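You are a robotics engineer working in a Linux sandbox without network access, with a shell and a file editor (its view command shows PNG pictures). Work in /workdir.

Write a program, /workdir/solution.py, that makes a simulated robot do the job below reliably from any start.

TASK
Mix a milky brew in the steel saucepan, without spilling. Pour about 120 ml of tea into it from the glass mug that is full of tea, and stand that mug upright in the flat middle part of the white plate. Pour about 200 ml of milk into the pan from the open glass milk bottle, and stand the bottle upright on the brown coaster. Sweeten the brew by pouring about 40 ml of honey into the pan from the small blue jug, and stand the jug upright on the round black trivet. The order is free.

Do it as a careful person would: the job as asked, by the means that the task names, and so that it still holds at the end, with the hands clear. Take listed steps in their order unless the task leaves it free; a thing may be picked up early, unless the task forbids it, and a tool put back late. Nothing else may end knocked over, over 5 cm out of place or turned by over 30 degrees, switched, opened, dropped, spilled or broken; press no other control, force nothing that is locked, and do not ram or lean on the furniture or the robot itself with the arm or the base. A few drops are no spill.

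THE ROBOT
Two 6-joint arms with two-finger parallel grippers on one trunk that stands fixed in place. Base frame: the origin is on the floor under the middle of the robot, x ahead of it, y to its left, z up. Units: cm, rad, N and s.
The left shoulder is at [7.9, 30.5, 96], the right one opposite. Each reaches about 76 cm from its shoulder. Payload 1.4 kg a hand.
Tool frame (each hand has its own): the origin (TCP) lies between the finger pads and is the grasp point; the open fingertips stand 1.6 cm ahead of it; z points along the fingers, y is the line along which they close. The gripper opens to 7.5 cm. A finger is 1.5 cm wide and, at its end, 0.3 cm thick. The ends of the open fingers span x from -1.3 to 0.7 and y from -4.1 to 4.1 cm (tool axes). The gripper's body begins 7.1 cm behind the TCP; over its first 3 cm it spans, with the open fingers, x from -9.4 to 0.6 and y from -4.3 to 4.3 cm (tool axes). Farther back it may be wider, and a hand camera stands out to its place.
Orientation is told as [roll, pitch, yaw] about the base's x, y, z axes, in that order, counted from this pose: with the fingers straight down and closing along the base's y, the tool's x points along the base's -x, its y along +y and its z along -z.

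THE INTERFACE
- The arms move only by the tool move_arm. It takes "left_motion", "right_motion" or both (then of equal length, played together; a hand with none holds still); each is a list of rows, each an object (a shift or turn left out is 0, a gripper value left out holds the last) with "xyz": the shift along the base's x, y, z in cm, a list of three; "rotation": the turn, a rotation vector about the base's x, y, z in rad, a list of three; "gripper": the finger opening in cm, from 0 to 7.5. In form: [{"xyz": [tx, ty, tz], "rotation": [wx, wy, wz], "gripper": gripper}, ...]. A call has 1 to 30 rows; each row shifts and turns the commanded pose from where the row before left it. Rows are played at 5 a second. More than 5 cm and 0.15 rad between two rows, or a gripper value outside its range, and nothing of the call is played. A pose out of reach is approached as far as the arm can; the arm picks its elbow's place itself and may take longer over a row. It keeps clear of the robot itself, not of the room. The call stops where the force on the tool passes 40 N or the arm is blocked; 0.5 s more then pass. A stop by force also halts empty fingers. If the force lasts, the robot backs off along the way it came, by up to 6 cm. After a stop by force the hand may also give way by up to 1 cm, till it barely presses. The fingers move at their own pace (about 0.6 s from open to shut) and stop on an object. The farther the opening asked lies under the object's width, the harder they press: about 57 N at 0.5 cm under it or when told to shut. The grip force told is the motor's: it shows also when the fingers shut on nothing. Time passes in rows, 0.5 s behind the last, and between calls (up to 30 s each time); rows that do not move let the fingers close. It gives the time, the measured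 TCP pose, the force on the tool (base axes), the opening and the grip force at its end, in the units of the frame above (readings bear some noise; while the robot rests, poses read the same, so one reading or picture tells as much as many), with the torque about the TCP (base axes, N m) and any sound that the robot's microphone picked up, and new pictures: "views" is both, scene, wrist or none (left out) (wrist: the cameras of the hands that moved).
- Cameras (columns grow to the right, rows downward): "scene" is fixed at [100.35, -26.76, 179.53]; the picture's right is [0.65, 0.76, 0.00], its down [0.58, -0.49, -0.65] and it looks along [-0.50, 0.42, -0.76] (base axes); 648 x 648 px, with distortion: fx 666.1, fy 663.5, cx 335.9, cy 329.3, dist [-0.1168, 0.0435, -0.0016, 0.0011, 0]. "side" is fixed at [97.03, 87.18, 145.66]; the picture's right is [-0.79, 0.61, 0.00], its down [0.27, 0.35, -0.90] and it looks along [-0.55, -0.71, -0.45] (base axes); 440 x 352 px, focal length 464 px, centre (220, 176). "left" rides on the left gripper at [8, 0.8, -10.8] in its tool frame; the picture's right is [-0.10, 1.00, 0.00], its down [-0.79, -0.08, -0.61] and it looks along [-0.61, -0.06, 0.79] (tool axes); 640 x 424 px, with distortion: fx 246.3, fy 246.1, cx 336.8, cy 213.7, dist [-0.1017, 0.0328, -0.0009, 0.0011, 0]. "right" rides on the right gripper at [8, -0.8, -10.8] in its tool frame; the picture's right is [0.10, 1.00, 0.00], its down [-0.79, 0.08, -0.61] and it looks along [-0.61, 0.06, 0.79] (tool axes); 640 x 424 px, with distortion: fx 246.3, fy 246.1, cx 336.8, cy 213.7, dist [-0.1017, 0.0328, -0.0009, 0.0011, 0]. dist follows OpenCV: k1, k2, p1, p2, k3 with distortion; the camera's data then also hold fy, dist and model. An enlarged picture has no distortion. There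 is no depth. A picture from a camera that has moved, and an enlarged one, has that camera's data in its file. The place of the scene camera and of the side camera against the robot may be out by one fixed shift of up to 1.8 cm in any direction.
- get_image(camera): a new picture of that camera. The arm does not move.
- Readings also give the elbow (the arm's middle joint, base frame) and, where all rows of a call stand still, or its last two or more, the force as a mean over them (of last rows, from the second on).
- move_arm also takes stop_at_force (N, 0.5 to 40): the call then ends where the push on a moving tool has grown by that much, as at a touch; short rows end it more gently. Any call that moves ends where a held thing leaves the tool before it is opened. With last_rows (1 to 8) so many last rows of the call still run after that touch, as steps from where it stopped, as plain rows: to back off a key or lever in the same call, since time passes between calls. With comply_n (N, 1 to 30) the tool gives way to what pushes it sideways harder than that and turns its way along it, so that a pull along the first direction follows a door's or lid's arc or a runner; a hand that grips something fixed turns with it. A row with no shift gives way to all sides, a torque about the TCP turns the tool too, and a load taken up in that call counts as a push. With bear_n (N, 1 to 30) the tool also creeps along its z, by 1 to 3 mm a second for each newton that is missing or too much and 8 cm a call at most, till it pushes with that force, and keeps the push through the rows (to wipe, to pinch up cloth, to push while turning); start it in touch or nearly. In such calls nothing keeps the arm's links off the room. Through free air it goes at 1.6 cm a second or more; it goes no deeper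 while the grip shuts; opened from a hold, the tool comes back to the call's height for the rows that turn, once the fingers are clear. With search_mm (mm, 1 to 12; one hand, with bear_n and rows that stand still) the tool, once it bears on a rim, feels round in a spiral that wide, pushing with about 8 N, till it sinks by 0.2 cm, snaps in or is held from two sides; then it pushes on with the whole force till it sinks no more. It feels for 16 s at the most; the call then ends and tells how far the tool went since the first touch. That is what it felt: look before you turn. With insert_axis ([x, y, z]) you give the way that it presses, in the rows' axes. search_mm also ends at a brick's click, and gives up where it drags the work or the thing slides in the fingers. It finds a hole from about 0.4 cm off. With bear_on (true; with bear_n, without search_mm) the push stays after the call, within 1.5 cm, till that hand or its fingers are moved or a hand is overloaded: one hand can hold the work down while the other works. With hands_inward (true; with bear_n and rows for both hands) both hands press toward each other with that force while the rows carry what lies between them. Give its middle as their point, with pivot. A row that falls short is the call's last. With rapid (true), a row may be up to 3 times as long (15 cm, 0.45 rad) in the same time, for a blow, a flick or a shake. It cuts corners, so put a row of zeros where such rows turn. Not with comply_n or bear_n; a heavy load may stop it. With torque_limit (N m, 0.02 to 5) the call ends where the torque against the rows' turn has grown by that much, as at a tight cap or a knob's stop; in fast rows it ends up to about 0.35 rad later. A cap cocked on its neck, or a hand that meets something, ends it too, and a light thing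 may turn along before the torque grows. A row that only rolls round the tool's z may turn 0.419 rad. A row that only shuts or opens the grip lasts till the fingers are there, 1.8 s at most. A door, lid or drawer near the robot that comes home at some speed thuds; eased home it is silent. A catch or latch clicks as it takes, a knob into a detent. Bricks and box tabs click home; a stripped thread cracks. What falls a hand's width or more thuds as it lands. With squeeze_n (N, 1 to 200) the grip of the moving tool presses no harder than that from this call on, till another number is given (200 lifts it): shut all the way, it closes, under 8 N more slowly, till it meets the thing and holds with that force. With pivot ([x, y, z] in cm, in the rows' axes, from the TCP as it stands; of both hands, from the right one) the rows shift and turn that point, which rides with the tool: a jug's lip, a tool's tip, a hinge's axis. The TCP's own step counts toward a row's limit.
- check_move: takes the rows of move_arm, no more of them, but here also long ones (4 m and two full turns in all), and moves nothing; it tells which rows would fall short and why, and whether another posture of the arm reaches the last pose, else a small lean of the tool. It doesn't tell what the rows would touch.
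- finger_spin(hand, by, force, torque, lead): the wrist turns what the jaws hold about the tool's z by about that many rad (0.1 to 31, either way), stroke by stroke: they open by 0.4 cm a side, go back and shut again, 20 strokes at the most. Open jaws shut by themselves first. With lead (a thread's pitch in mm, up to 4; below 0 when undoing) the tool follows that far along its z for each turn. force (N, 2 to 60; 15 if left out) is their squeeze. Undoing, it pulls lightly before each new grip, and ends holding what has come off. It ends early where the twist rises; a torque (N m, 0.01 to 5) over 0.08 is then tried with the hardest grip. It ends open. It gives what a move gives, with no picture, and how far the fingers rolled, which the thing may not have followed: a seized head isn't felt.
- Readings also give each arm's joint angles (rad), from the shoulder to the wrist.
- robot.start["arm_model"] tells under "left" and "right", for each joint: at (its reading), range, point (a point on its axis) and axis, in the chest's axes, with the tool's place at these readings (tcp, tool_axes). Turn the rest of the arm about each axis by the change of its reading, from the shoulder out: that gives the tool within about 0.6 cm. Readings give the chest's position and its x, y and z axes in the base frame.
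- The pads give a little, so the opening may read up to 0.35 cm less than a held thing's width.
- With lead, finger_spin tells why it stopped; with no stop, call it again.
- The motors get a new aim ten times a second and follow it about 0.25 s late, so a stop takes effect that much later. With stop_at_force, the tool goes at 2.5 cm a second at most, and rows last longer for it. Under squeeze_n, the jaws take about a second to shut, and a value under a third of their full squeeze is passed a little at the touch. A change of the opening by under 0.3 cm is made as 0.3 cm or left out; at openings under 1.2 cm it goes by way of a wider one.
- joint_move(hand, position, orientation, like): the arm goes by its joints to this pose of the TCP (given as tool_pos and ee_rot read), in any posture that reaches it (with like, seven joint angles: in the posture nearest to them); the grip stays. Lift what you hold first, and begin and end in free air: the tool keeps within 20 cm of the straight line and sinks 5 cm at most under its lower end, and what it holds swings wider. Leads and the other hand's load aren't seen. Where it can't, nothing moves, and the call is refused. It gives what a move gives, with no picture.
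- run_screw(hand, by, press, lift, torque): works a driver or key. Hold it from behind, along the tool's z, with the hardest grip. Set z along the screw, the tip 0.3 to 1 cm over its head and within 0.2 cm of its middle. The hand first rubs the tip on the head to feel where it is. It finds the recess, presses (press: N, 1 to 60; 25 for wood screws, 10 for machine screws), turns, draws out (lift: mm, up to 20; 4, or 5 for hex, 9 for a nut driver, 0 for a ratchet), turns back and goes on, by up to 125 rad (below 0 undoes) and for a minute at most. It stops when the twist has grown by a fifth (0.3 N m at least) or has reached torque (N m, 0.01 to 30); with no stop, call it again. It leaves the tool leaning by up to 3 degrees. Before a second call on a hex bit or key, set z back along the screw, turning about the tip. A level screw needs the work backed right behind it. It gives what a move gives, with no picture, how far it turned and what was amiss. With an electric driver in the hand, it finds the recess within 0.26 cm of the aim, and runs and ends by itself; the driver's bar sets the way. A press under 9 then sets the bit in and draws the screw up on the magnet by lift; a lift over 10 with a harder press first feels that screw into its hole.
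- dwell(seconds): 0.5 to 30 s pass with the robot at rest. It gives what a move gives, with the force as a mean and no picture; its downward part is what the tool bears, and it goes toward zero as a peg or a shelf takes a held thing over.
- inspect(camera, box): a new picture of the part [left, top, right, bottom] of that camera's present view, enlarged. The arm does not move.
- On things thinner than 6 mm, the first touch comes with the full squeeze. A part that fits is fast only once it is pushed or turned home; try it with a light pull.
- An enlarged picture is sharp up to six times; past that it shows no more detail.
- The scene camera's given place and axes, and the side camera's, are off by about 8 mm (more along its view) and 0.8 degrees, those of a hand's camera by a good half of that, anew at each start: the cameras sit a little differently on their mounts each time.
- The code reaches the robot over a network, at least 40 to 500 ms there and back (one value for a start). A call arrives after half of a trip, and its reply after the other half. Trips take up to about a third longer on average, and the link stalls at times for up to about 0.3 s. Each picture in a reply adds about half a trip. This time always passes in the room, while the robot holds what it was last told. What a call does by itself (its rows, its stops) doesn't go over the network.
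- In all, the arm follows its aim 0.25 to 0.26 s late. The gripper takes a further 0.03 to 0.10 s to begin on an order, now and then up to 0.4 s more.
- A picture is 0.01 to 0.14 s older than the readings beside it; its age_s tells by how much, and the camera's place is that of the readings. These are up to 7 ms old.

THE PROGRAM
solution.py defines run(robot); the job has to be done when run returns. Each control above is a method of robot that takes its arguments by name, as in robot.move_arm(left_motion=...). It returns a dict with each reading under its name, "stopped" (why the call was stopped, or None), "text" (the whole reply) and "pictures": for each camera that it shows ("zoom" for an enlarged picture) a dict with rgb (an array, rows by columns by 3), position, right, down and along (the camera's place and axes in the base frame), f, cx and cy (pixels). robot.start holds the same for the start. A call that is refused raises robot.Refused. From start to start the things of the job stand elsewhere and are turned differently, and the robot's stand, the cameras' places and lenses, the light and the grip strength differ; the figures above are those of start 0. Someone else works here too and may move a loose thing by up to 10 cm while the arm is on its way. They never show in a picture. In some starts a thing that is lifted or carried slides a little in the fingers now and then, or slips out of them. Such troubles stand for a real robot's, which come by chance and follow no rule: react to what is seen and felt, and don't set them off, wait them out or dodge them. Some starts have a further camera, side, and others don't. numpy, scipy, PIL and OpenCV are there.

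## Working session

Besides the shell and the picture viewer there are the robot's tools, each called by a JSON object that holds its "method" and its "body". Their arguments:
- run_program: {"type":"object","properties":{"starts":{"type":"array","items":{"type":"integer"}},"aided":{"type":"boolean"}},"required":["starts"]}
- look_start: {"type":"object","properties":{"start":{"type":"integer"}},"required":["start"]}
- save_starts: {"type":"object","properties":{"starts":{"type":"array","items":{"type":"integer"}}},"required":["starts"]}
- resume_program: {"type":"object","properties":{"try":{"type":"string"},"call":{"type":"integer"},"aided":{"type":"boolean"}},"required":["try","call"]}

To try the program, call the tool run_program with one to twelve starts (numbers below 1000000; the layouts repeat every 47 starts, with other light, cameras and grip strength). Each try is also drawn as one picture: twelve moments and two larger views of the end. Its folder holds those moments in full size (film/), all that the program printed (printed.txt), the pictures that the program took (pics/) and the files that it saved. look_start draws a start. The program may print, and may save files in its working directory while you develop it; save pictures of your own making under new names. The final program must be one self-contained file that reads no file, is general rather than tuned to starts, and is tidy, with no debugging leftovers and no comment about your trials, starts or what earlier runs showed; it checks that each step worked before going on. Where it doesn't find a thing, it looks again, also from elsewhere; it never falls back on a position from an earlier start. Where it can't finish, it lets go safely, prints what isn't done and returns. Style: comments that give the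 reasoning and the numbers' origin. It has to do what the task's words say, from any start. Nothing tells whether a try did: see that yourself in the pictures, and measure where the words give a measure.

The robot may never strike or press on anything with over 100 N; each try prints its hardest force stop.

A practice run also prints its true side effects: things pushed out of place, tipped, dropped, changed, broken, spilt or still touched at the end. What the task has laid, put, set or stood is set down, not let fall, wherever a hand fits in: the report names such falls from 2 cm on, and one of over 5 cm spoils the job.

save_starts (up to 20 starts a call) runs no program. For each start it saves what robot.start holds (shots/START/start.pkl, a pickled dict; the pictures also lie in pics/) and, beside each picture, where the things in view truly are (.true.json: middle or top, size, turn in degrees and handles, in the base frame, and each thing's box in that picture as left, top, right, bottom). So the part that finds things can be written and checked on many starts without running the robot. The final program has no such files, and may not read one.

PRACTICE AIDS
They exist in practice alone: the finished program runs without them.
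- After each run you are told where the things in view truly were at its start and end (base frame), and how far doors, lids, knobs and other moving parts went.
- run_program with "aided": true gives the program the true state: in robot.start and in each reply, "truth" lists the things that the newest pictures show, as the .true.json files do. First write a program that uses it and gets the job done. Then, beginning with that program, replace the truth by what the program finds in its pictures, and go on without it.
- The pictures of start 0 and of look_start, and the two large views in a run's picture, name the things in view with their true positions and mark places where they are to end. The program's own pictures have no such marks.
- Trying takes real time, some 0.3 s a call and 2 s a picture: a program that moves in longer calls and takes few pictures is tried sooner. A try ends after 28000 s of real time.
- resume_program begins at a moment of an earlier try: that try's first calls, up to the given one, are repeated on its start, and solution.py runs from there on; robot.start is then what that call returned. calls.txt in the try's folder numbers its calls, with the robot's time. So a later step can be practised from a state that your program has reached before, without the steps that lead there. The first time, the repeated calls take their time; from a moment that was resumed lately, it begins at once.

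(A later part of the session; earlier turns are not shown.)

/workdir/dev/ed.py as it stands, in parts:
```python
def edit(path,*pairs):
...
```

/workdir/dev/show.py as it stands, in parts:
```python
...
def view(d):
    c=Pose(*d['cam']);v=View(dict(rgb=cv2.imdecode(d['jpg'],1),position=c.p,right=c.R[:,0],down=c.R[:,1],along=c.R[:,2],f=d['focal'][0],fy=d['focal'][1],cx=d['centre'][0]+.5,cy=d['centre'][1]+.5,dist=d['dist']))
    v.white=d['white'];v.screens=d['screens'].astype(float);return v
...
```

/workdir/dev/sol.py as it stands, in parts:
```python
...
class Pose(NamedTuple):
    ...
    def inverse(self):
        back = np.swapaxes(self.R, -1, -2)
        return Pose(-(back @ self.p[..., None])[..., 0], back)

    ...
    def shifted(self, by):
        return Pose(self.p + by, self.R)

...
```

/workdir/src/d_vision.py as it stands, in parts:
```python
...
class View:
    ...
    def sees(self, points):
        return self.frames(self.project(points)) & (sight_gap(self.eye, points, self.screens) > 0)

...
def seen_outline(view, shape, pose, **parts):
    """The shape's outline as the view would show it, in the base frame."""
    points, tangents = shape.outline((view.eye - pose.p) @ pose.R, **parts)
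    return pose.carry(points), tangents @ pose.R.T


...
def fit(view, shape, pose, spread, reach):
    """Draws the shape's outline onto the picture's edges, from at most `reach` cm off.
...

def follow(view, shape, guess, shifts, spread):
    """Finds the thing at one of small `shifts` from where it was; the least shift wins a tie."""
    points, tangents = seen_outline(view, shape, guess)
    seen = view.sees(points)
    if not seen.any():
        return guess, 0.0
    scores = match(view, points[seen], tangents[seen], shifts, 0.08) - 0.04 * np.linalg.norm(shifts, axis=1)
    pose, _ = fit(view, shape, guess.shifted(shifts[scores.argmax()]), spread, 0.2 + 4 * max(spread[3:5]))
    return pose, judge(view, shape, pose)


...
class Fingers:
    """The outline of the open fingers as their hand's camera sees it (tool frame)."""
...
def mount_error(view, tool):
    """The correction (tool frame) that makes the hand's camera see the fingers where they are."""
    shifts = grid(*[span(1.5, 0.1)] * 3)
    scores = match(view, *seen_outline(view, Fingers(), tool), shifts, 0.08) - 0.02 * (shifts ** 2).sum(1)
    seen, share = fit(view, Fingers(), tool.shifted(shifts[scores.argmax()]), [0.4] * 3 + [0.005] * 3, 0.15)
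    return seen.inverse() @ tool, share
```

```bash
cd /workdir; cat src/f_robot.py src/g_cook.py; cat dev/spy.py dev/common3.py dev/keys.py
```

```text
# ---------------------------------------------------------------- driving the arms

LEVER = 17.0  # a turn of the hand counts as the way of a point this far from its axis, cm


def gap_between(a, b):
    """The shift and the turn (a rotation vector) that lead from pose `a` to pose `b`."""
    return b.p - a.p, turn_vector(b.R @ np.swapaxes(a.R, -1, -2))


class Arm:
    """One arm. Its joints are soft: a full bottle pulls the hand down by 6 cm. So each joint is
    commanded beyond its aim, by what the load will bend it and by a trim for its friction.
    `reading` and `command` are in the robot's terms; `pose` and `aim` are mended by what the
    hand's camera has shown of the reading's error."""

    def __init__(self, robot, hand):
        self.robot, self.hand = robot, hand
        self.offset, self.skew = np.zeros(3), np.eye(3)  # that error: base frame, tool frame
        self.read(robot.start)
        self.aim = self.command = self.pose
        self.vessel = self.hold = None
        self.weight, self.centre = 0.0, np.zeros(3)  # the load that the command allows for (N, tool frame)
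        self.trim = np.zeros(6)

    def read(self, reply):
        axes = Rotation.from_euler("xyz", reply[f"{self.hand}_ee_rot"]).as_matrix() @ np.diag([-1.0, 1.0, -1.0])
        self.reading = Pose(np.array(reply[f"{self.hand}_tool_pos"], float), axes)
        self.opening = reply[f"{self.hand}_grip_width"]
        self.time = reply["time_s"]  # DEV

    @property
    def pose(self):
        return Pose(self.reading.p + self.offset, self.reading.R @ self.skew)

    def mend(self, twist, shift):
        """Takes note that the hand is truly turned by `twist` and shifted by `shift` from its pose."""
        own = self.pose.R.T @ twist @ self.pose.R
        self.offset, self.skew = self.offset + shift, self.skew @ own
        self.aim = Pose(self.aim.p + shift, self.aim.R @ own)

    def mover(self):
        return Mover(self.hand, self.vessel, self.hold, self.opening)

    def load(self):
        """The held vessel's pose."""
        return self.pose @ self.hold

    def angles(self, tool):
        return joint_angles(self.hand, Pose(tool.p - self.offset, tool.R @ self.skew.T))

    def commands_for(self, path, weights):
        lead = self.trim - np.asarray(weights)[..., None] * sag(self.hand, path, self.centre)
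        return tool_pose(self.hand, self.angles(path) + lead)

    def play(self, rows, **options):
        reply = self.robot.move_arm(**{f"{self.hand}_motion": rows}, **options)
        self.read(reply)
        if reply["stopped"]:
            # The command is now where the hand stood, and a load has pulled the hand down from there.
            self.weight *= self.opening > EMPTY
            self.aim, self.trim = self.pose, np.zeros(6)
            self.command = self.commands_for(self.pose, self.weight)
            raise Trouble(f"the {self.hand} arm was stopped: {reply['stopped']}")
        if self.vessel and self.opening < EMPTY:
            self.weight = 0.0
            raise Trouble(f"the {self.vessel} slipped out of the {self.hand} hand")

    def step_through(self, commands):
        """Plays one row for each of the commands. The robot rounds rows, so that is done here
        already, and each row makes up for the rounding of the last."""
        rows = []
        for command in zip(*chain(commands)):
            shift, twist = gap_between(self.command, Pose(*command))
            shift *= min(1, 4.9 / (np.linalg.norm(shift) + 1e-9))
            twist *= min(1, 0.148 / (np.linalg.norm(twist) + 1e-9))
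            shift, twist = shift.round(2), twist.round(4)
            rows.append({"xyz": shift.tolist(), "rotation": twist.tolist()})
            self.command = Pose(self.command.p + shift, turn(twist) @ self.command.R)
        self.play(rows)

    def drive(self, commands, pace):
        """Takes the command along a path at up to `pace` cm a row, easing in and out of each call."""
        path = chain(self.command, commands)
        shifts, turns = gap_between(path.at(slice(-1)), path.at(slice(1, None)))
        steps = np.maximum(np.linalg.norm(shifts, axis=1), LEVER * np.linalg.norm(turns, axis=1)) + 1e-6
        run = np.r_[0, np.cumsum(steps)]
        axes_at = Slerp(run, Rotation.from_matrix(path.R))
        stops = np.linspace(0, run[-1], int(run[-1] / (26 * pace)) + 2)
        for begin, end in zip(stops, stops[1:]):
            count = int((end - begin) / pace) + 4
            speeds = np.minimum(np.minimum(np.arange(count), np.arange(count)[::-1]) + 0.5, 3)
            at = np.minimum(begin + (end - begin) * np.cumsum(speeds) / speeds.sum(), run[-1])
            self.step_through(Pose(np.stack([np.interp(at, run, column) for column in path.p.T], -1),
                                   axes_at(at).as_matrix()))

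    def go(self, path, pace=2.4, keep_trim=False):
        """Moves the hand along a path of poses. The trim only holds for the last direction."""
        path = chain(path)
        self.aim, self.trim = path.at(-1), self.trim * keep_trim
        self.drive(self.commands_for(path, self.weight), pace)

    def settle(self, within=0.2, tries=4):
        """Trims the command until the hand reads its aim. Friction takes under 2 degrees."""
        for _ in range(tries):
            shift, twist = gap_between(self.pose, self.aim)
            if max(np.linalg.norm(shift), LEVER * np.linalg.norm(twist) / 1.5) < within:
                return
            missing = self.angles(self.aim) - self.angles(self.pose)
            self.trim = np.clip(self.trim + 0.9 * missing, -2 * DEG, 2 * DEG)
            self.go(self.aim, 1.0, keep_trim=True)

    def borne(self):
        """The weight that bends the joints as they read now, give or take 0.7 N of friction."""
        give = sag(self.hand, self.pose, self.centre)
        return float(give @ (self.angles(self.pose) - joint_angles(self.hand, self.command)) / (give @ give))

    def grip(self, opening):
        self.play([{"gripper": float(opening)}, {}, {}, {}])

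    def wait(self, seconds):
        self.read(self.robot.dwell(seconds=seconds))


# ---------------------------------------------------------------- looking

SURE = 0.7  # from this verdict of judge on, a thing counts as found; bare worktop gets under 0.4


def thing_screens(name, pose):
    """Balls that hide what the thing hides."""
    balls = SHAPES[name].balls
    return placed(balls + [0, 0, 0, 1.0] * (balls[:, 3:] == 0), pose)


class Eyes:
    """Takes pictures, with the cameras' errors mended and what hides things marked, and keeps
    the map `things`: the pose of each thing that stands on the worktop."""

    def __init__(self, robot, arms):
        self.robot, self.arms, self.things = robot, arms, {}
        self.first = dict(robot.start["pictures"])
        self.fixed = ["scene"]  # the fixed cameras that agree with the map
        self.mends = {name: upright(np.zeros(3)) for name in self.first}  # a hand's is in its tool frame
        self.whites = {name: worktop_tone(View(picture)) for name, picture in self.first.items() if name not in arms}
        self.first_readings = {hand: arm.reading for hand, arm in arms.items()}

    def _view(self, camera, picture, about, reading=None):
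        mend = self.mends[camera]
        if camera in self.arms:
            mend = self.arms[camera].pose @ mend @ (reading or self.arms[camera].reading).inverse()
        view = View(picture, mend)
        view.white = self.whites.get(camera, view.white)
        return self.screened(view, about)

    def screened(self, view, about):
        """The view with all that may hide the thing `about` marked."""
        screens = [arm_screens(hand, arm.pose, arm.opening) for hand, arm in self.arms.items()]
        solid = dict(self.things, **{arm.vessel: arm.load() for arm in self.arms.values() if arm.vessel})
        screens += [thing_screens(name, pose) for name, pose in solid.items() if name != about and not SHAPES[name].flat]
        screens, view = np.vstack(screens), copy.copy(view)
        # A camera can't be hidden by its own housing and stalk.
        view.screens = screens[np.linalg.norm(screens[:, :3] - view.eye, axis=1) > screens[:, 3] + 2.5]
        return view

    def expected(self, camera, about=None):
        """The camera as it stands now, without taking a picture: to tell what it would see."""
        return self._view(camera, self.first[camera], about, self.first_readings.get(camera))

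    def shows(self, camera, name):
        return shown(self.expected(camera, name), SHAPES[name], self.things[name])

    def wide(self, camera, about=None):
        return self._view(camera, self.robot.get_image(camera=camera)["pictures"][camera], about)

    def close(self, camera, name, pose, margin):
        """An enlarged picture of the thing at that pose, with `margin` cm round it."""
        points = pose.carry(SHAPES[name].balls[:, :3])
        points = (points + margin * np.vstack([np.eye(3), -np.eye(3)])[:, None]).reshape(-1, 3)
        reply = self.robot.inspect(camera=camera, box=self.expected(camera).box_round(points))
        return self._view(camera, reply["pictures"]["zoom"], name)

    def height_at(self, name, place):
        """The height at which the thing stands there: a vessel may stand on its mat."""
        job = JOBS.get(name)
        if job and job.mat in self.things and np.hypot(*(place - self.things[job.mat].p)[:2]) < SHAPES[job.mat].width:
            return COUNTER + job.seat
        return COUNTER

    def verify(self, camera, name, guess, across):
        """The thing's pose by an enlarged picture, and how sure that is."""
        view, shape = self.close(camera, name, guess, across + 1), SHAPES[name]
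        pose, sure = locate(view, shape, guess, across, 0.015, turned=not shape.glass)
        pose = faced(view, shape, pose) if shape.labels else pose
        keep("verify " + camera, view, name, pose, sure=sure)  # DEV
        return stood(view, shape, pose, self.height_at(name, pose.p)), sure

    def search(self, view, camera, name, around=None):
        """Looks for the thing all over the worktop within reach, or up to 12 cm `around` a pose.
        The likeliest places in the wide picture are checked in enlarged ones. Tells if it is found."""
        view, best = self.screened(view, name), (None, SURE)
        places = grid([40, 54, 68, 82], np.arange(-63, 78, 14), [COUNTER])
        if around is not None:
            places = grid([-6.5, 6.5], [-6.5, 6.5], [COUNTER]) + around.p * [1, 1, 0]
        tiles = [upright(place, 0.0 if around is None else azimuth_of(around.R[:, 0])) for place in places]
        others = without(self.things, name, *[job.mat for vessel, job in JOBS.items() if vessel == name],
                         *[vessel for vessel, job in JOBS.items() if job.mat == name])
        for guess in candidates(view, SHAPES[name], tiles, grid(span(7, 0.5), span(7, 0.5), [0]), 0.3, 4, others):
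            if shown(view, SHAPES[name], guess) > 0.4:
                best = max(best, self.verify(camera, name, guess, 1.5), key=lambda pair: pair[1])
            if best[1] > SURE + 0.2:
                break
        if best[0] is not None:
            self.things[name] = best[0]
        return best[0] is not None

    def search_missing(self, camera):
        """The things that stand out most come first, as each one found rules its place out."""
        held = [arm.vessel for arm in self.arms.values()]
        missing = [name for name in ("trivet", "plate", "pan", "jug", "bottle", "coaster", "mug")
                   if name not in self.things and name not in held]
        view = self.wide(camera) if missing else None
        for name in missing:
            self.search(view, camera, name)

    def resected(self, view, tilt):
        """The turn and shift by which the view's camera is truly off, going by the things on the map."""
        seen = {}
        for name, pose in self.things.items():
            own = self.screened(view, name)
            if shown(own, SHAPES[name], pose) > 0.4:
                found, sure = locate(own, SHAPES[name], pose, 6, tilt)
                if sure > SURE:
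                    seen[name] = found
        print("resect by", list(seen))  # DEV
        keep("resect", view, None, None, seen={n: tuple(p) for n, p in seen.items()}, things={n: tuple(p) for n, p in self.things.items()})  # DEV
        return resect(view, seen, self.things) if len(seen) >= 3 else None

    def calibrate_hand(self, arm):
        """Mends the camera's mount by the fingers and the hand's axes by the things. Gives the
        shift of the map against the arm's reading, or None if too few things are in view."""
        arm.mend(arm.reading.R @ arm.pose.R.T, -arm.offset)
        self.mends[arm.hand] = upright(np.zeros(3))
        picture = self.robot.get_image(camera=arm.hand)["pictures"][arm.hand]
        self.whites[arm.hand] = worktop_tone(self._view(arm.hand, picture, None))
        self.mends[arm.hand] = mount_error(View(picture), arm.pose)
        view = self._view(arm.hand, picture, None)
        error = self.resected(view, 0.05)
        if error is None:
            return None
        twist, shift = error
        print("hand", arm.hand, turn_vector(twist) / DEG, shift, view.eye - arm.pose.p)  # DEV
        arm.mend(twist, shift + (np.eye(3) - twist) @ (view.eye - arm.pose.p))
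        return shift

    def calibrate_side(self):
        if "side" in self.first and "side" not in self.fixed:
            view = self.wide("side")
            error = self.resected(view, 0.015)
            if error is not None:
                twist, shift = error
                self.mends["side"] = Pose(view.eye + shift - twist @ view.eye, twist)
                self.fixed.append("side")

    def shift_map(self, by):
        for name, pose in self.things.items():
            self.things[name] = pose.shifted(by)
        for camera in self.fixed:
            self.mends[camera] = self.mends[camera].shifted(by)
        for arm in self.arms.values():
            arm.mend(np.eye(3), by)

    def face(self, name, cameras):
        """Settles how the thing is turned. Glass may mislead one view, so the views' scores are summed."""
        shape, pose = SHAPES[name], self.things[name]
        turns = all_round(shape)
        scores = np.zeros(len(turns))
        for camera in cameras:
            if self.shows(camera, name) > 0.4:
                view = self.close(camera, name, pose, 5)
                found, sure = locate(view, shape, pose, 1.5, 0.015)
                if sure > SURE - 0.15:
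                    scores += turn_scores(view, shape, Pose(found.p, pose.R), turns)
        self.things[name] = pose @ upright(np.zeros(3), turns[scores.argmax()])

    def refresh(self):
        """Checks the map against the fixed cameras. Gives the things that aren't where they were;
        those that aren't found nearby are taken off the map."""
        views, changed = {}, []
        for name, pose in list(self.things.items()):
            camera = next((camera for camera in self.fixed if self.shows(camera, name) > 0.5), None)
            if camera is None:
                continue
            views[camera] = views.get(camera) or self.wide(camera)
            view = self.screened(views[camera], name)
            found, sure = follow(view, SHAPES[name], pose, grid(span(1, 0.1), span(1, 0.1), [0]),
                                 [0.2, 0.2, 0.01, 0.005, 0.005, 0.03], details=not SHAPES[name].glass)
            if sure > SURE and np.linalg.norm(found.p - pose.p) < 0.7:
                continue
            print("doubt", name, camera, round(sure, 2), found.p - pose.p, round(self.shows(camera, name), 2))  # DEV
            found, sure = self.verify(camera, name, pose, 1.5)
            if sure > SURE - 0.1 and np.linalg.norm(found.p - pose.p) < 1.0:
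                continue
            changed.append(name)
            if not self.search(view, camera, name, pose):
                self.lost[name] = self.things.pop(name)
        return changed
# ---------------------------------------------------------------- the job

SQUEEZE = 200.0


class Cook:
    def __init__(self, robot):
        self.robot, self.things = robot, {}
        self.arms = {hand: Arm(robot, hand) for hand in SIDE}
        self.eyes = Eyes(robot, self.arms, self.things)

    def fold(self, arm):
        """Takes the arm from its first pose to behind the worktop's edge. The fingers may stand
        close to the things, so they first go straight back at their own height."""
        out = hanging(arm.hand, SIDE[arm.hand] * azimuth_of(arm.pose.p - shoulder(arm.hand))).p
        arm.go(chain(Pose(np.r_[out[:2], arm.pose.p[2]], arm.pose.R), Pose(out, arm.pose.R)))
        arm.go(sweep(arm.hand, arm.aim, hanging(arm.hand, PARKED)))

    def calibrate(self, arm):
        view = self.eyes.wide(arm.hand)
        self.eyes.whites[arm.hand] = worktop_tone(view)
        view.screens = view.screens[:0]
        self.eyes.mends[arm.hand], share = mount_error(view, arm.pose)

    def travel(self, arm, end):
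        legs, room = arm.mover().route(arm.aim, end, without(self.things, arm.vessel))
        print("travel room", round(float(room), 1))  # DEV
        for leg in legs:
            arm.go(leg, 2.4 if arm.vessel is None else 1.6)

    def park(self, arm):
        self.travel(arm, lookout(arm.hand))
        arm.go(sweep(arm.hand, arm.aim, hanging(arm.hand, PARKED)))

    def take(self, grasp):
        arm, name, shape = self.arms[grasp.hand], grasp.vessel, SHAPES[grasp.vessel]
        stand = best_stand(grasp, self.things[name], self.things, [JOBS[name].mat])
        seen, mover = stand.pose, grasp.mover()
        offset = slides(mover.tool_for(seen), stand.way).at(0).p - mover.tool_for(seen).p
        self.travel(arm, mover.tool_for(seen).shifted(offset))
        arm.settle(0.4)
        for across, share in [(2.5, 0.8), (0.8, 0.4), (0.5, 0.0), (0.4, 0.0)]:
            view = self.eyes.wide(arm.hand, name)
            found, sure = locate(view, shape, seen, across, 0.07 if across > 1 else 0.03)
            keep("take", view, name, found)  # DEV
            seen = found @ upright(np.zeros(3), azimuth_of(found.R.T @ stand.pose.R[:, 0]))
            print("seen", seen.p - stand.pose.p, seen.R[:2, 2] / DEG, round(sure, 2))  # DEV
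            arm.go(mover.tool_for(seen).shifted(share * offset), 1.0, keep_trim=True)
            arm.settle()
        arm.grip(0, squeeze_n=SQUEEZE)
        arm.vessel, arm.hold = name, grasp.hold
        self.see_hold(arm)
        arm.weight, arm.centre = JOBS[name].weight(), arm.hold.carry(shape.centre[None])[0]
        arm.go(arm.aim, 0.8)
        print("borne", arm.borne())  # DEV
        arm.go(slides(arm.aim, stand.lift).at(slice(None, None, -1)), 0.8)
        print("borne", arm.borne())  # DEV
        self.see_hold(arm)
        del self.things[name]

    def see_hold(self, arm):
        view = self.eyes.wide(arm.hand, arm.vessel)
        found, sure = locate(view, SHAPES[arm.vessel], arm.load(), 0.8, 0.05)
        keep("hold", view, arm.vessel, found)  # DEV
        found = found @ upright(np.zeros(3), azimuth_of(found.R.T @ arm.load().R[:, 0]))
        print("hold", np.array(gap_between(arm.load(), found)) * [[1], [1 / DEG]], round(sure, 2))  # DEV
        arm.hold = arm.pose.inverse() @ found

    def put(self, arm, stand):
        name = arm.vessel
        way = slides(arm.mover().tool_for(stand.pose), stand.lift)
        self.travel(arm, way.at(0))
        arm.settle(0.3)
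        arm.go(way.at(slice(1, -1)), 0.8)
        arm.settle(0.3)
        for _ in range(4):
            arm.go(arm.aim.shifted(-1.6 * UP), 0.3, keep_trim=True)
            print("down", arm.aim.p, arm.pose.p, arm.borne())  # DEV
            if arm.pose.p[2] > arm.aim.p[2] + 1.2:
                break
        arm.weight = 0.0
        arm.go(arm.pose, 0.5)
        self.things[name] = upright(arm.load().p, azimuth_of(arm.load().R[:, 0]))
        arm.vessel = None
        arm.grip(OPEN)
        arm.go(slides(arm.aim, stand.way).at(slice(None, None, -1)), 1.0)


# ---- development wrapper
import pickle, sys, traceback
np.set_printoptions(precision=2, suppress=True, linewidth=220)
exec('''NAMES={'glass mug':'mug','steel saucepan':'pan','glass milk bottle':'bottle','milk jug':'jug','white plate':'plate','coaster':'coaster','trivet':'trivet'}''')
def truth_map(truth):
    T={}
    for t in truth or []:
        n=NAMES.get(t['name'])
        if not n or n in T: continue
        c=np.array(t.get('centre',t.get('top')),float);y=np.radians(t['yaw'])
        c=c-heading(y)*{'mug':1.2,'pan':9.2,'jug':1.85}.get(n,0);c[2]=t['foot_top_z'][0] if 'foot_top_z' in t else 90
        T[n]=upright(c,y)
    return T
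LOG=[];OUT=[sys.stdout];VIEWS=[]
def say(*a,**k): print(*a,file=OUT[0],**k);print(*a)
def jpg(rgb): return cv2.imencode('.jpg',rgb,[cv2.IMWRITE_JPEG_QUALITY,96,cv2.IMWRITE_JPEG_SAMPLING_FACTOR,cv2.IMWRITE_JPEG_SAMPLING_FACTOR_444])[1]
def keep(tag,view,name=None,pose=None,**more):
    "log a view with a fitted pose"
    if not hasattr(view,'_jpg'): view._jpg=jpg(view.rgb)
    VIEWS.append(dict(tag=tag,call=len(LOG),jpg=view._jpg,cam=tuple(view.camera),focal=view.focal,centre=view.centre,dist=view.dist,white=view.white,
        screens=view.screens.astype(np.float32),name=name,pose=None if pose is None else tuple(pose),**more))
    return len(VIEWS)-1
class Spy:
    def __init__(s,robot): s._r=robot;s.start=robot.start;s.Refused=robot.Refused;s.truth=truth_map(robot.start.get('truth'));s.raw=robot.start.get('truth')
    def __getattr__(s,k):
        f=getattr(s._r,k)
        def g(**kw):
            r=f(**kw);s.last=r;LOG.append((k,kw,{a:b for a,b in r.items() if a!='pictures'}))
            if r.get('truth'): s.truth.update(truth_map(r['truth']));s.raw=r['truth']
            if k=='move_arm':
                h='left' if 'left_motion' in kw else 'right'
                print(f"   #{len(LOG)} t={r['time_s']} {h} n={len(kw[h+'_motion'])}",np.array(r[h+'_tool_pos']),'F',np.array(r[h+'_contact_force']),'w',r[h+'_grip_width'],r[h+'_grasp_force'],r['stopped'] or '',
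                      *[f'{a}: {b}' for a,b in r.items() if not a.startswith(('left_','right_','chest')) and a not in('pictures','text','time_s','stopped','truth') and 'allow a turn' not in a])
            return r
        return g
_run=globals().get('run')
def run(robot):
    OUT[0]=sys.stdout;sys.stdout=open('out.txt','w')
    try: (globals().get('main') or _run)(Spy(robot))
    except Exception: traceback.print_exc(file=sys.stdout);traceback.print_exc(file=OUT[0],limit=-3)
    pickle.dump((LOG,VIEWS),open('log.pkl','wb'));sys.stdout.close();sys.stdout=OUT[0]
def prep(robot):
    C=Cook(robot);C.things.update(robot.truth)
    for a in C.arms.values(): C.fold(a)
    robot.get_image(camera='scene');C.things.update(robot.truth);return C
def direct(C,v,pours=True,hand=None):
    G=[g for g in all_grasps(v) if hand in(None,g.hand)];t=np.array([best_stand(g,C.things[v],C.things).worth for g in G]);o=np.argsort(-t)[:10]
    return max([G[i] for i in o],key=lambda g:min(best_stand(g,C.things[v],C.things).worth,plan_pour(g,C.things).worth if pours else 9,plan_on_mat(g,C.things).worth))
def shots(C,a,tag,cams):
    for c in cams:
        if c in C.eyes.first:
            if c==a.hand: keep(tag,C.eyes.wide(c,a.vessel),a.vessel,a.load())
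            else: keep(tag,C.eyes.close(c,a.vessel,a.load().shifted(-3*UP),7),a.vessel,a.load())
def tru(robot,v):
    t=[t for t in robot.raw if NAMES.get(t['name'])==v]
    return (t[0]['centre'],t[0]['yaw'],t[0]['tilt']) if t else ([0]*3,0,0)
def tip(C,a,P,tilts,V):
    path=a.mover().tool_for(P.vessel_at(np.array(tilts,float)*DEG));a.aim=path.at(-1);a.weight=JOBS[a.vessel].weight(V)
    a.step_through(a.commands_for(path,a.weight))
def tilt_of(a): return round(np.degrees(np.arccos(a.load().R[2,2])),1)
SHAPES['pan2']=SHAPES['pan']
def off_pan(g,T):
    "a pour onto the table"
    best=None
    for p in [T['coaster'].p*[1,1,0]+[0,0,90],T['plate'].p*[1,1,0]+[0,0,90],T['pan'].p+[-10,20,0],T['pan'].p+[-6,-32,0]]:
        P=plan_pour(g,dict(T,pan2=T['pan'],pan=upright(p,0)))
        if best is None or P.worth>best.worth: best=P
    return best
STARTS= {(61.6, 47.4): 0, (51.9, 38.1): 1, (65.6, 30.7): 2, (62.6, 45.0): 3, (60.0, 58.2): 4, (47.3, 45.2): 5, (56.1, 52.9): 6, (50.8, 46.6): 7, (40.3, 14.3): 8, (56.1, 61.7): 9, (48.4, 45.2): 10, (59.0, 49.0): 11, (63.0, 46.7): 12, (63.2, 46.2): 13, (59.8, 48.2): 14, (55.4, 48.2): 15, (57.0, 41.5): 16, (65.7, 10.3): 17, (59.9, 39.3): 18, (55.8, 42.4): 19, (46.5, 47.1): 20, (67.5, 42.3): 21, (53.1, 55.1): 22, (54.2, 26.9): 23, (55.7, 38.5): 24, (65.1, 12.2): 25, (51.3, 52.6): 26, (56.6, 57.9): 27, (41.0, 22.5): 28, (40.7, 30.7): 29, (55.8, 55.3): 30, (53.0, 52.3): 31, (53.4, 39.3): 32, (56.7, 56.5): 33, (63.5, 43.4): 34, (67.1, 47.7): 35, (57.6, 36.7): 36, (53.8, 44.2): 37, (55.0, 43.7): 38, (52.5, 9.3): 39, (53.8, 57.0): 40, (46.6, 40.5): 41, (55.4, 37.4): 42, (54.4, 50.2): 43, (59.5, 49.5): 44, (58.2, 42.7): 45, (48.3, 25.0): 46}
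def number(robot): return min(STARTS.items(),key=lambda kv:np.hypot(*(robot.truth["bottle"].p[:2]-kv[0])))[1]
```

```bash
cd /workdir/dev; ls; cat p10.py; cat build.sh show.py; cat ed.py; tail -30 ../runs/023*/printed.txt 2>/dev/null | head -50; ls ../runs | tail -5
```

```text
build.sh
common.py
common3.py
ed.py
key.py
keys.py
lib0.py
mk.sh
mont.py
o1.txt
o2.txt
old_f_robot.py
old_g_cook.py
p1.py
p10.py
p2.py
p3.py
p4.py
p5.py
p6.py
p7.py
p8.py
p9.py
q.py
rect.py
show.py
sol.py
sol_old.py
spy.py
t1.py
t10.py
t11.py
t12.py
t13.py
t14.py
t15.py
t16.py
t2.py
t20.py
t3.py
t4.py
t5.py
t6.py
t7.py
t8.py
t9.py
truthmap.py
vis0.py
z.py
zz.py
# layout: (jug top, on pan?, mug tops, bottle tops)
PLAN={1:(84,0,[58,66,71],[83,88,93]),2:(88,1,[60,70],[84,92]),8:(92,0,[62,70],[83,93]),10:(86,1,[58,66,71],[83,88,93]),
      15:(90,0,[60,68],[84,91]),16:(82,1,[62,70],[83,93]),20:(88,0,[64,72],[85,92]),21:(92,1,[60,68],[84,91]),
      22:(86,0,[60,66],[82,90]),23:(90,1,[64,72],[85,92]),24:(84,0,[70],[92]),27:(94,1,[70],[92])}
def peek(C,a,name):
    T=C.things;top=T[name].p+10*UP;best=(-9,None)
    for az,pitch,dist in itertools.product(np.arange(-60,61,15),(80,70,60),(19,16)):
        az=azimuth_of(top-shoulder(a.hand))+az*DEG;R=tool_axes(az,pitch*DEG)
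        tool=Pose(top+dist*(UP*np.sin(60*DEG)-heading(az)*np.cos(60*DEG))-R@np.array([8,.8*SIDE[a.hand],-10.8]),R)
        w=min(float(a.mover().clearance(chain(tool),T)),2.5)-.2*strain(a.hand,tool)
        if w>best[0]: best=w,tool
    C.travel(a,best[1]);v=C.eyes.wide(a.hand,name);p,s=locate(v,SHAPES[name],T[name],2.5)
    keep('peek',C.eyes.close(a.hand,name,p,.5),name,p);print('peek',best[0],s)
def zoomtake(C,grasp):
    arm,name,shape=C.arms[grasp.hand],grasp.vessel,SHAPES[grasp.vessel]
    stand=best_stand(grasp,C.things[name],C.things,[JOBS[name].mat]);seen,mover=stand.pose,grasp.mover()
    offset=slides(mover.tool_for(seen),stand.way).at(0).p-mover.tool_for(seen).p
    C.travel(arm,mover.tool_for(seen).shifted(offset));arm.settle(0.4)
    for across,share in [(2.5,0.8),(0.8,0.4),(0.5,0.0),(0.4,0.0)]:
        view=C.eyes.close(arm.hand,name,seen,across);found,sure=locate(view,shape,seen,across,0.07 if across>1 else 0.02)
        keep("take",view,name,found,tool=tuple(arm.pose),truth=tuple(C.things[name]));seen=found@upright(np.zeros(3),azimuth_of(found.R.T@stand.pose.R[:,0]))
        print("seen",seen.p-stand.pose.p,seen.R[:2,2]/DEG,round(sure,2))
        arm.go(mover.tool_for(seen).shifted(share*offset),1.0,keep_trim=True);arm.settle()
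    arm.grip(0,squeeze_n=SQUEEZE);arm.vessel,arm.hold=name,grasp.hold
    if name=='jug': C.see_hold(arm)
    else: keep('shut',C.eyes.wide(arm.hand,name),name,arm.load())
    arm.weight,arm.centre=JOBS[name].weight(),arm.hold.carry(shape.centre[None])[0]
    arm.go(arm.aim,0.8);arm.go(slides(arm.aim,stand.lift).at(slice(None,None,-1)),0.8);del C.things[name]
def one(C,robot,v,tops,on):
    T=C.things;home=T[v]
    if v=='jug': g=max([g for g in all_grasps(v) if g.grip.pours],key=lambda g:best_stand(g,T[v],T).worth)
    else: g=direct(C,v)
    a=C.arms[g.hand];a.go(sweep(a.hand,a.aim,lookout(a.hand)));C.calibrate(a)
    if v=='jug': peek(C,a,v)
    zoomtake(C,g);P=(plan_pour if on else off_pan)(g._replace(hold=a.hold),T);t0=P.tilts[0]/DEG;V=JOBS[v].usual
    C.travel(a,a.mover().tool_for(P.vessel_at(P.tilts[0])));a.settle(.3)
    def look(tag,**k): keep(tag,C.eyes.wide(a.hand,v),v,a.load(),t=a.time,true=tru(robot,v)[2],tilt=tilt_of(a),w=a.opening,**k)
    def gauge(): robot.dwell(seconds=1.0);look('gauge')
    ready={'jug':57,'mug':42,'bottle':72}[v];say(v,g.hand[0],round(P.worth,1),end=' ')
    for top in tops:
        gauge();a.go(a.mover().tool_for(P.vessel_at(np.linspace(t0,ready,9)*DEG)),1.8);a.settle(.3);look('ready',top=top)
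        if v=='jug':
            for th in np.arange(59,75.1,2):
                tip(C,a,P,[th]*3,V);look(f't{th}')
            tip(C,a,P,np.linspace(75,top,6)[1:],V-20)
            for k in range(3): robot.dwell(seconds=1.5);look(f'h{k}')
            say('top',tilt_of(a),tru(robot,v)[2],end=' ')
            tip(C,a,P,np.r_[top-np.arange(1,6)*4],V-40);robot.dwell(seconds=1.5);look('back');V-=40;last=top-20
        else:
            rate={'mug':1.5,'bottle':.8}[v];n=10
            up=np.r_[np.linspace(ready,top-n*rate,4)[1:],top-rate*np.arange(n)[::-1],[top]*2];V-=JOBS[v].millilitres/len(tops)
            tip(C,a,P,up,V);VIEWS[-1].update(read_top=tilt_of(a),t_top=a.time)
            tip(C,a,P,top-np.array([4,11,18,25,30,33]),V);VIEWS[-1].update(t_back=a.time);last=top-33
        a.weight=JOBS[v].weight(V);a.go(a.mover().tool_for(P.vessel_at(np.linspace(last,t0,6)*DEG)),1.8);a.settle(.3)
    gauge();gh=g._replace(hold=a.hold);C.put(a,best_stand(gh,home,T) if v=='jug' else plan_on_mat(gh,T));keep('after',C.eyes.close(a.hand,v,T[v],1),v,T[v])
    if v=='jug': peek(C,a,v)
    C.park(a)
def main(robot):
    top,on,m,b=PLAN[number(robot)];C=prep(robot)
    for v,tops,o in [('jug',[top],0),('mug',m,on),('bottle',b,on)]:
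        try: one(C,robot,v,tops,o)
        except Trouble as e:
            say(v,e)
            for a in C.arms.values():
                if a.vessel or np.linalg.norm(a.aim.p-hanging(a.hand,PARKED).p)>3:
                    a.vessel=None;a.weight=0;a.grip(OPEN);a.go(slides(a.aim,(7,3)).at(0));C.park(a)
            robot.get_image(camera='scene');C.things.update(robot.truth)
#!/bin/bash
cd /workdir/src; cat [a-g]_*.py > ../dev/sol.py; cat ../dev/sol.py "${@/#/../dev/}" > ../solution.py
from sol import *
import pickle,sys,glob
np.set_printoptions(precision=2,suppress=True,linewidth=200)
def last(s): return sorted(glob.glob(f'/workdir/runs/*_start{s}'))[-1] if str(s).isdigit() else glob.glob(f'/workdir/runs/{s}*')[0]
def logs(s): return pickle.load(open(last(s)+'/log.pkl','rb'))
def view(d):
    c=Pose(*d['cam']);v=View(dict(rgb=cv2.imdecode(d['jpg'],1),position=c.p,right=c.R[:,0],down=c.R[:,1],along=c.R[:,2],f=d['focal'][0],fy=d['focal'][1],cx=d['centre'][0]+.5,cy=d['centre'][1]+.5,dist=d['dist']))
    v.white=d['white'];v.screens=d['screens'].astype(float);return v
def dots(im,v,P,col,r=1.2):
    for u in v.project(P):
        if np.abs(u).max()<3000: cv2.circle(im,(int(u[0]*16),int(u[1]*16)),int(r*16),col,-1,cv2.LINE_AA,4)
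def drawn(v,items=(),marks=None):
    im=v.rgb[:,:,::-1].copy()
    for n,p in items:
        P,_=seen_outline(v,SHAPES[n],p);ok=v.sees(P);dots(im,v,P[ok],(0,255,0));dots(im,v,P[~ok],(0,0,255),.8)
    if marks is not None: dots(im,v,np.array(marks),(255,255,0),1)
    return im[::-1,::-1].copy() if v.camera.R[2,1]>0.05 else im
def sheet(items,cols=4,w=480,out='/workdir/viz/m.png'):
    from mont import montage
    montage([(t,im[:,:,::-1]) for t,im in items],out,cols,w)
def pic(d,over=True): return drawn(view(d),[(d['name'],Pose(*d['pose']))] if over and d['pose'] is not None else [],d.get('marks') if over else None)
if __name__=='__main__':
    items=[]
    for s in sys.argv[1].split(','):
        L,V=logs(s);sel=sys.argv[2] if len(sys.argv)>2 else ''
        if sel=='?': print([(i,d['tag'],d['name']) for i,d in enumerate(V)]);continue
        idx=eval(sel) if sel[:1] in '[r' and sel[:2]!='re' and sel[:2]!='ri' and sel else [i for i,d in enumerate(V) if __import__('re').search(sel,f"{d['tag']} {d['name']}")]
        items+=[(f"{s}/{i} {V[i]['tag']}",pic(V[i],len(sys.argv)<6)) for i in idx if i<len(V)]
    if items: sheet(items[:40],*[int(a) for a in sys.argv[3:5]])
def edit(path,*pairs):
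    path='/workdir/src/'+path if '/' not in path else path
    s=open(path).read()
    for p in pairs:
        if len(p)==2:
            assert s.count(p[0])==1,(path,p[0],s.count(p[0]));s=s.replace(*p)
        else:
            a=s.index(p[0]);b=s.index(p[1],a) if p[1] else len(s);s=s[:a]+p[2]+s[b:]
    open(path,'w').write(s)
022_start34
022_start6
022_start9
023_start1
023_start2
```

```bash
cd /workdir/dev; export OMP_NUM_THREADS=1 OPENBLAS_NUM_THREADS=1; python3 - <<'E'
from ed import edit
edit('d_vision.py',
('def follow(view, shape, guess, shifts, spread):','def follow(view, shape, guess, shifts, spread, details=True):'),
('''    points, tangents = seen_outline(view, shape, guess)
    seen = view.sees(points)
    if not seen.any():
        return guess, 0.0''','''    points, tangents = seen_outline(view, shape, guess, details=details)
    seen = view.sees(points)
    if not seen.any():
        return guess, 0.0'''),
('''    seen, share = fit(view, Fingers(), tool.shifted(shifts[scores.argmax()]), [0.4] * 3 + [0.005] * 3, 0.15)
    return seen.inverse() @ tool, share''','''    seen, _ = fit(view, Fingers(), tool.shifted(shifts[scores.argmax()]), [0.4] * 3 + [0.005] * 3, 0.15)
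    return seen.inverse() @ tool'''))
edit('f_robot.py',
('LEVER = 17.0','EMPTY = 3.0   # fingers that have shut farther than this hold none of the vessels\nLEVER = 17.0'),
('self.robot, self.arms, self.things = robot, arms, {}','self.robot, self.arms, self.things = robot, arms, {}\n        self.lost = {}  # where things that are off the map were last'))
E
./build.sh; python3 show.py 1,2 "gauge (mug|bottle)" 4 400 x
```

```text
(no output)
```

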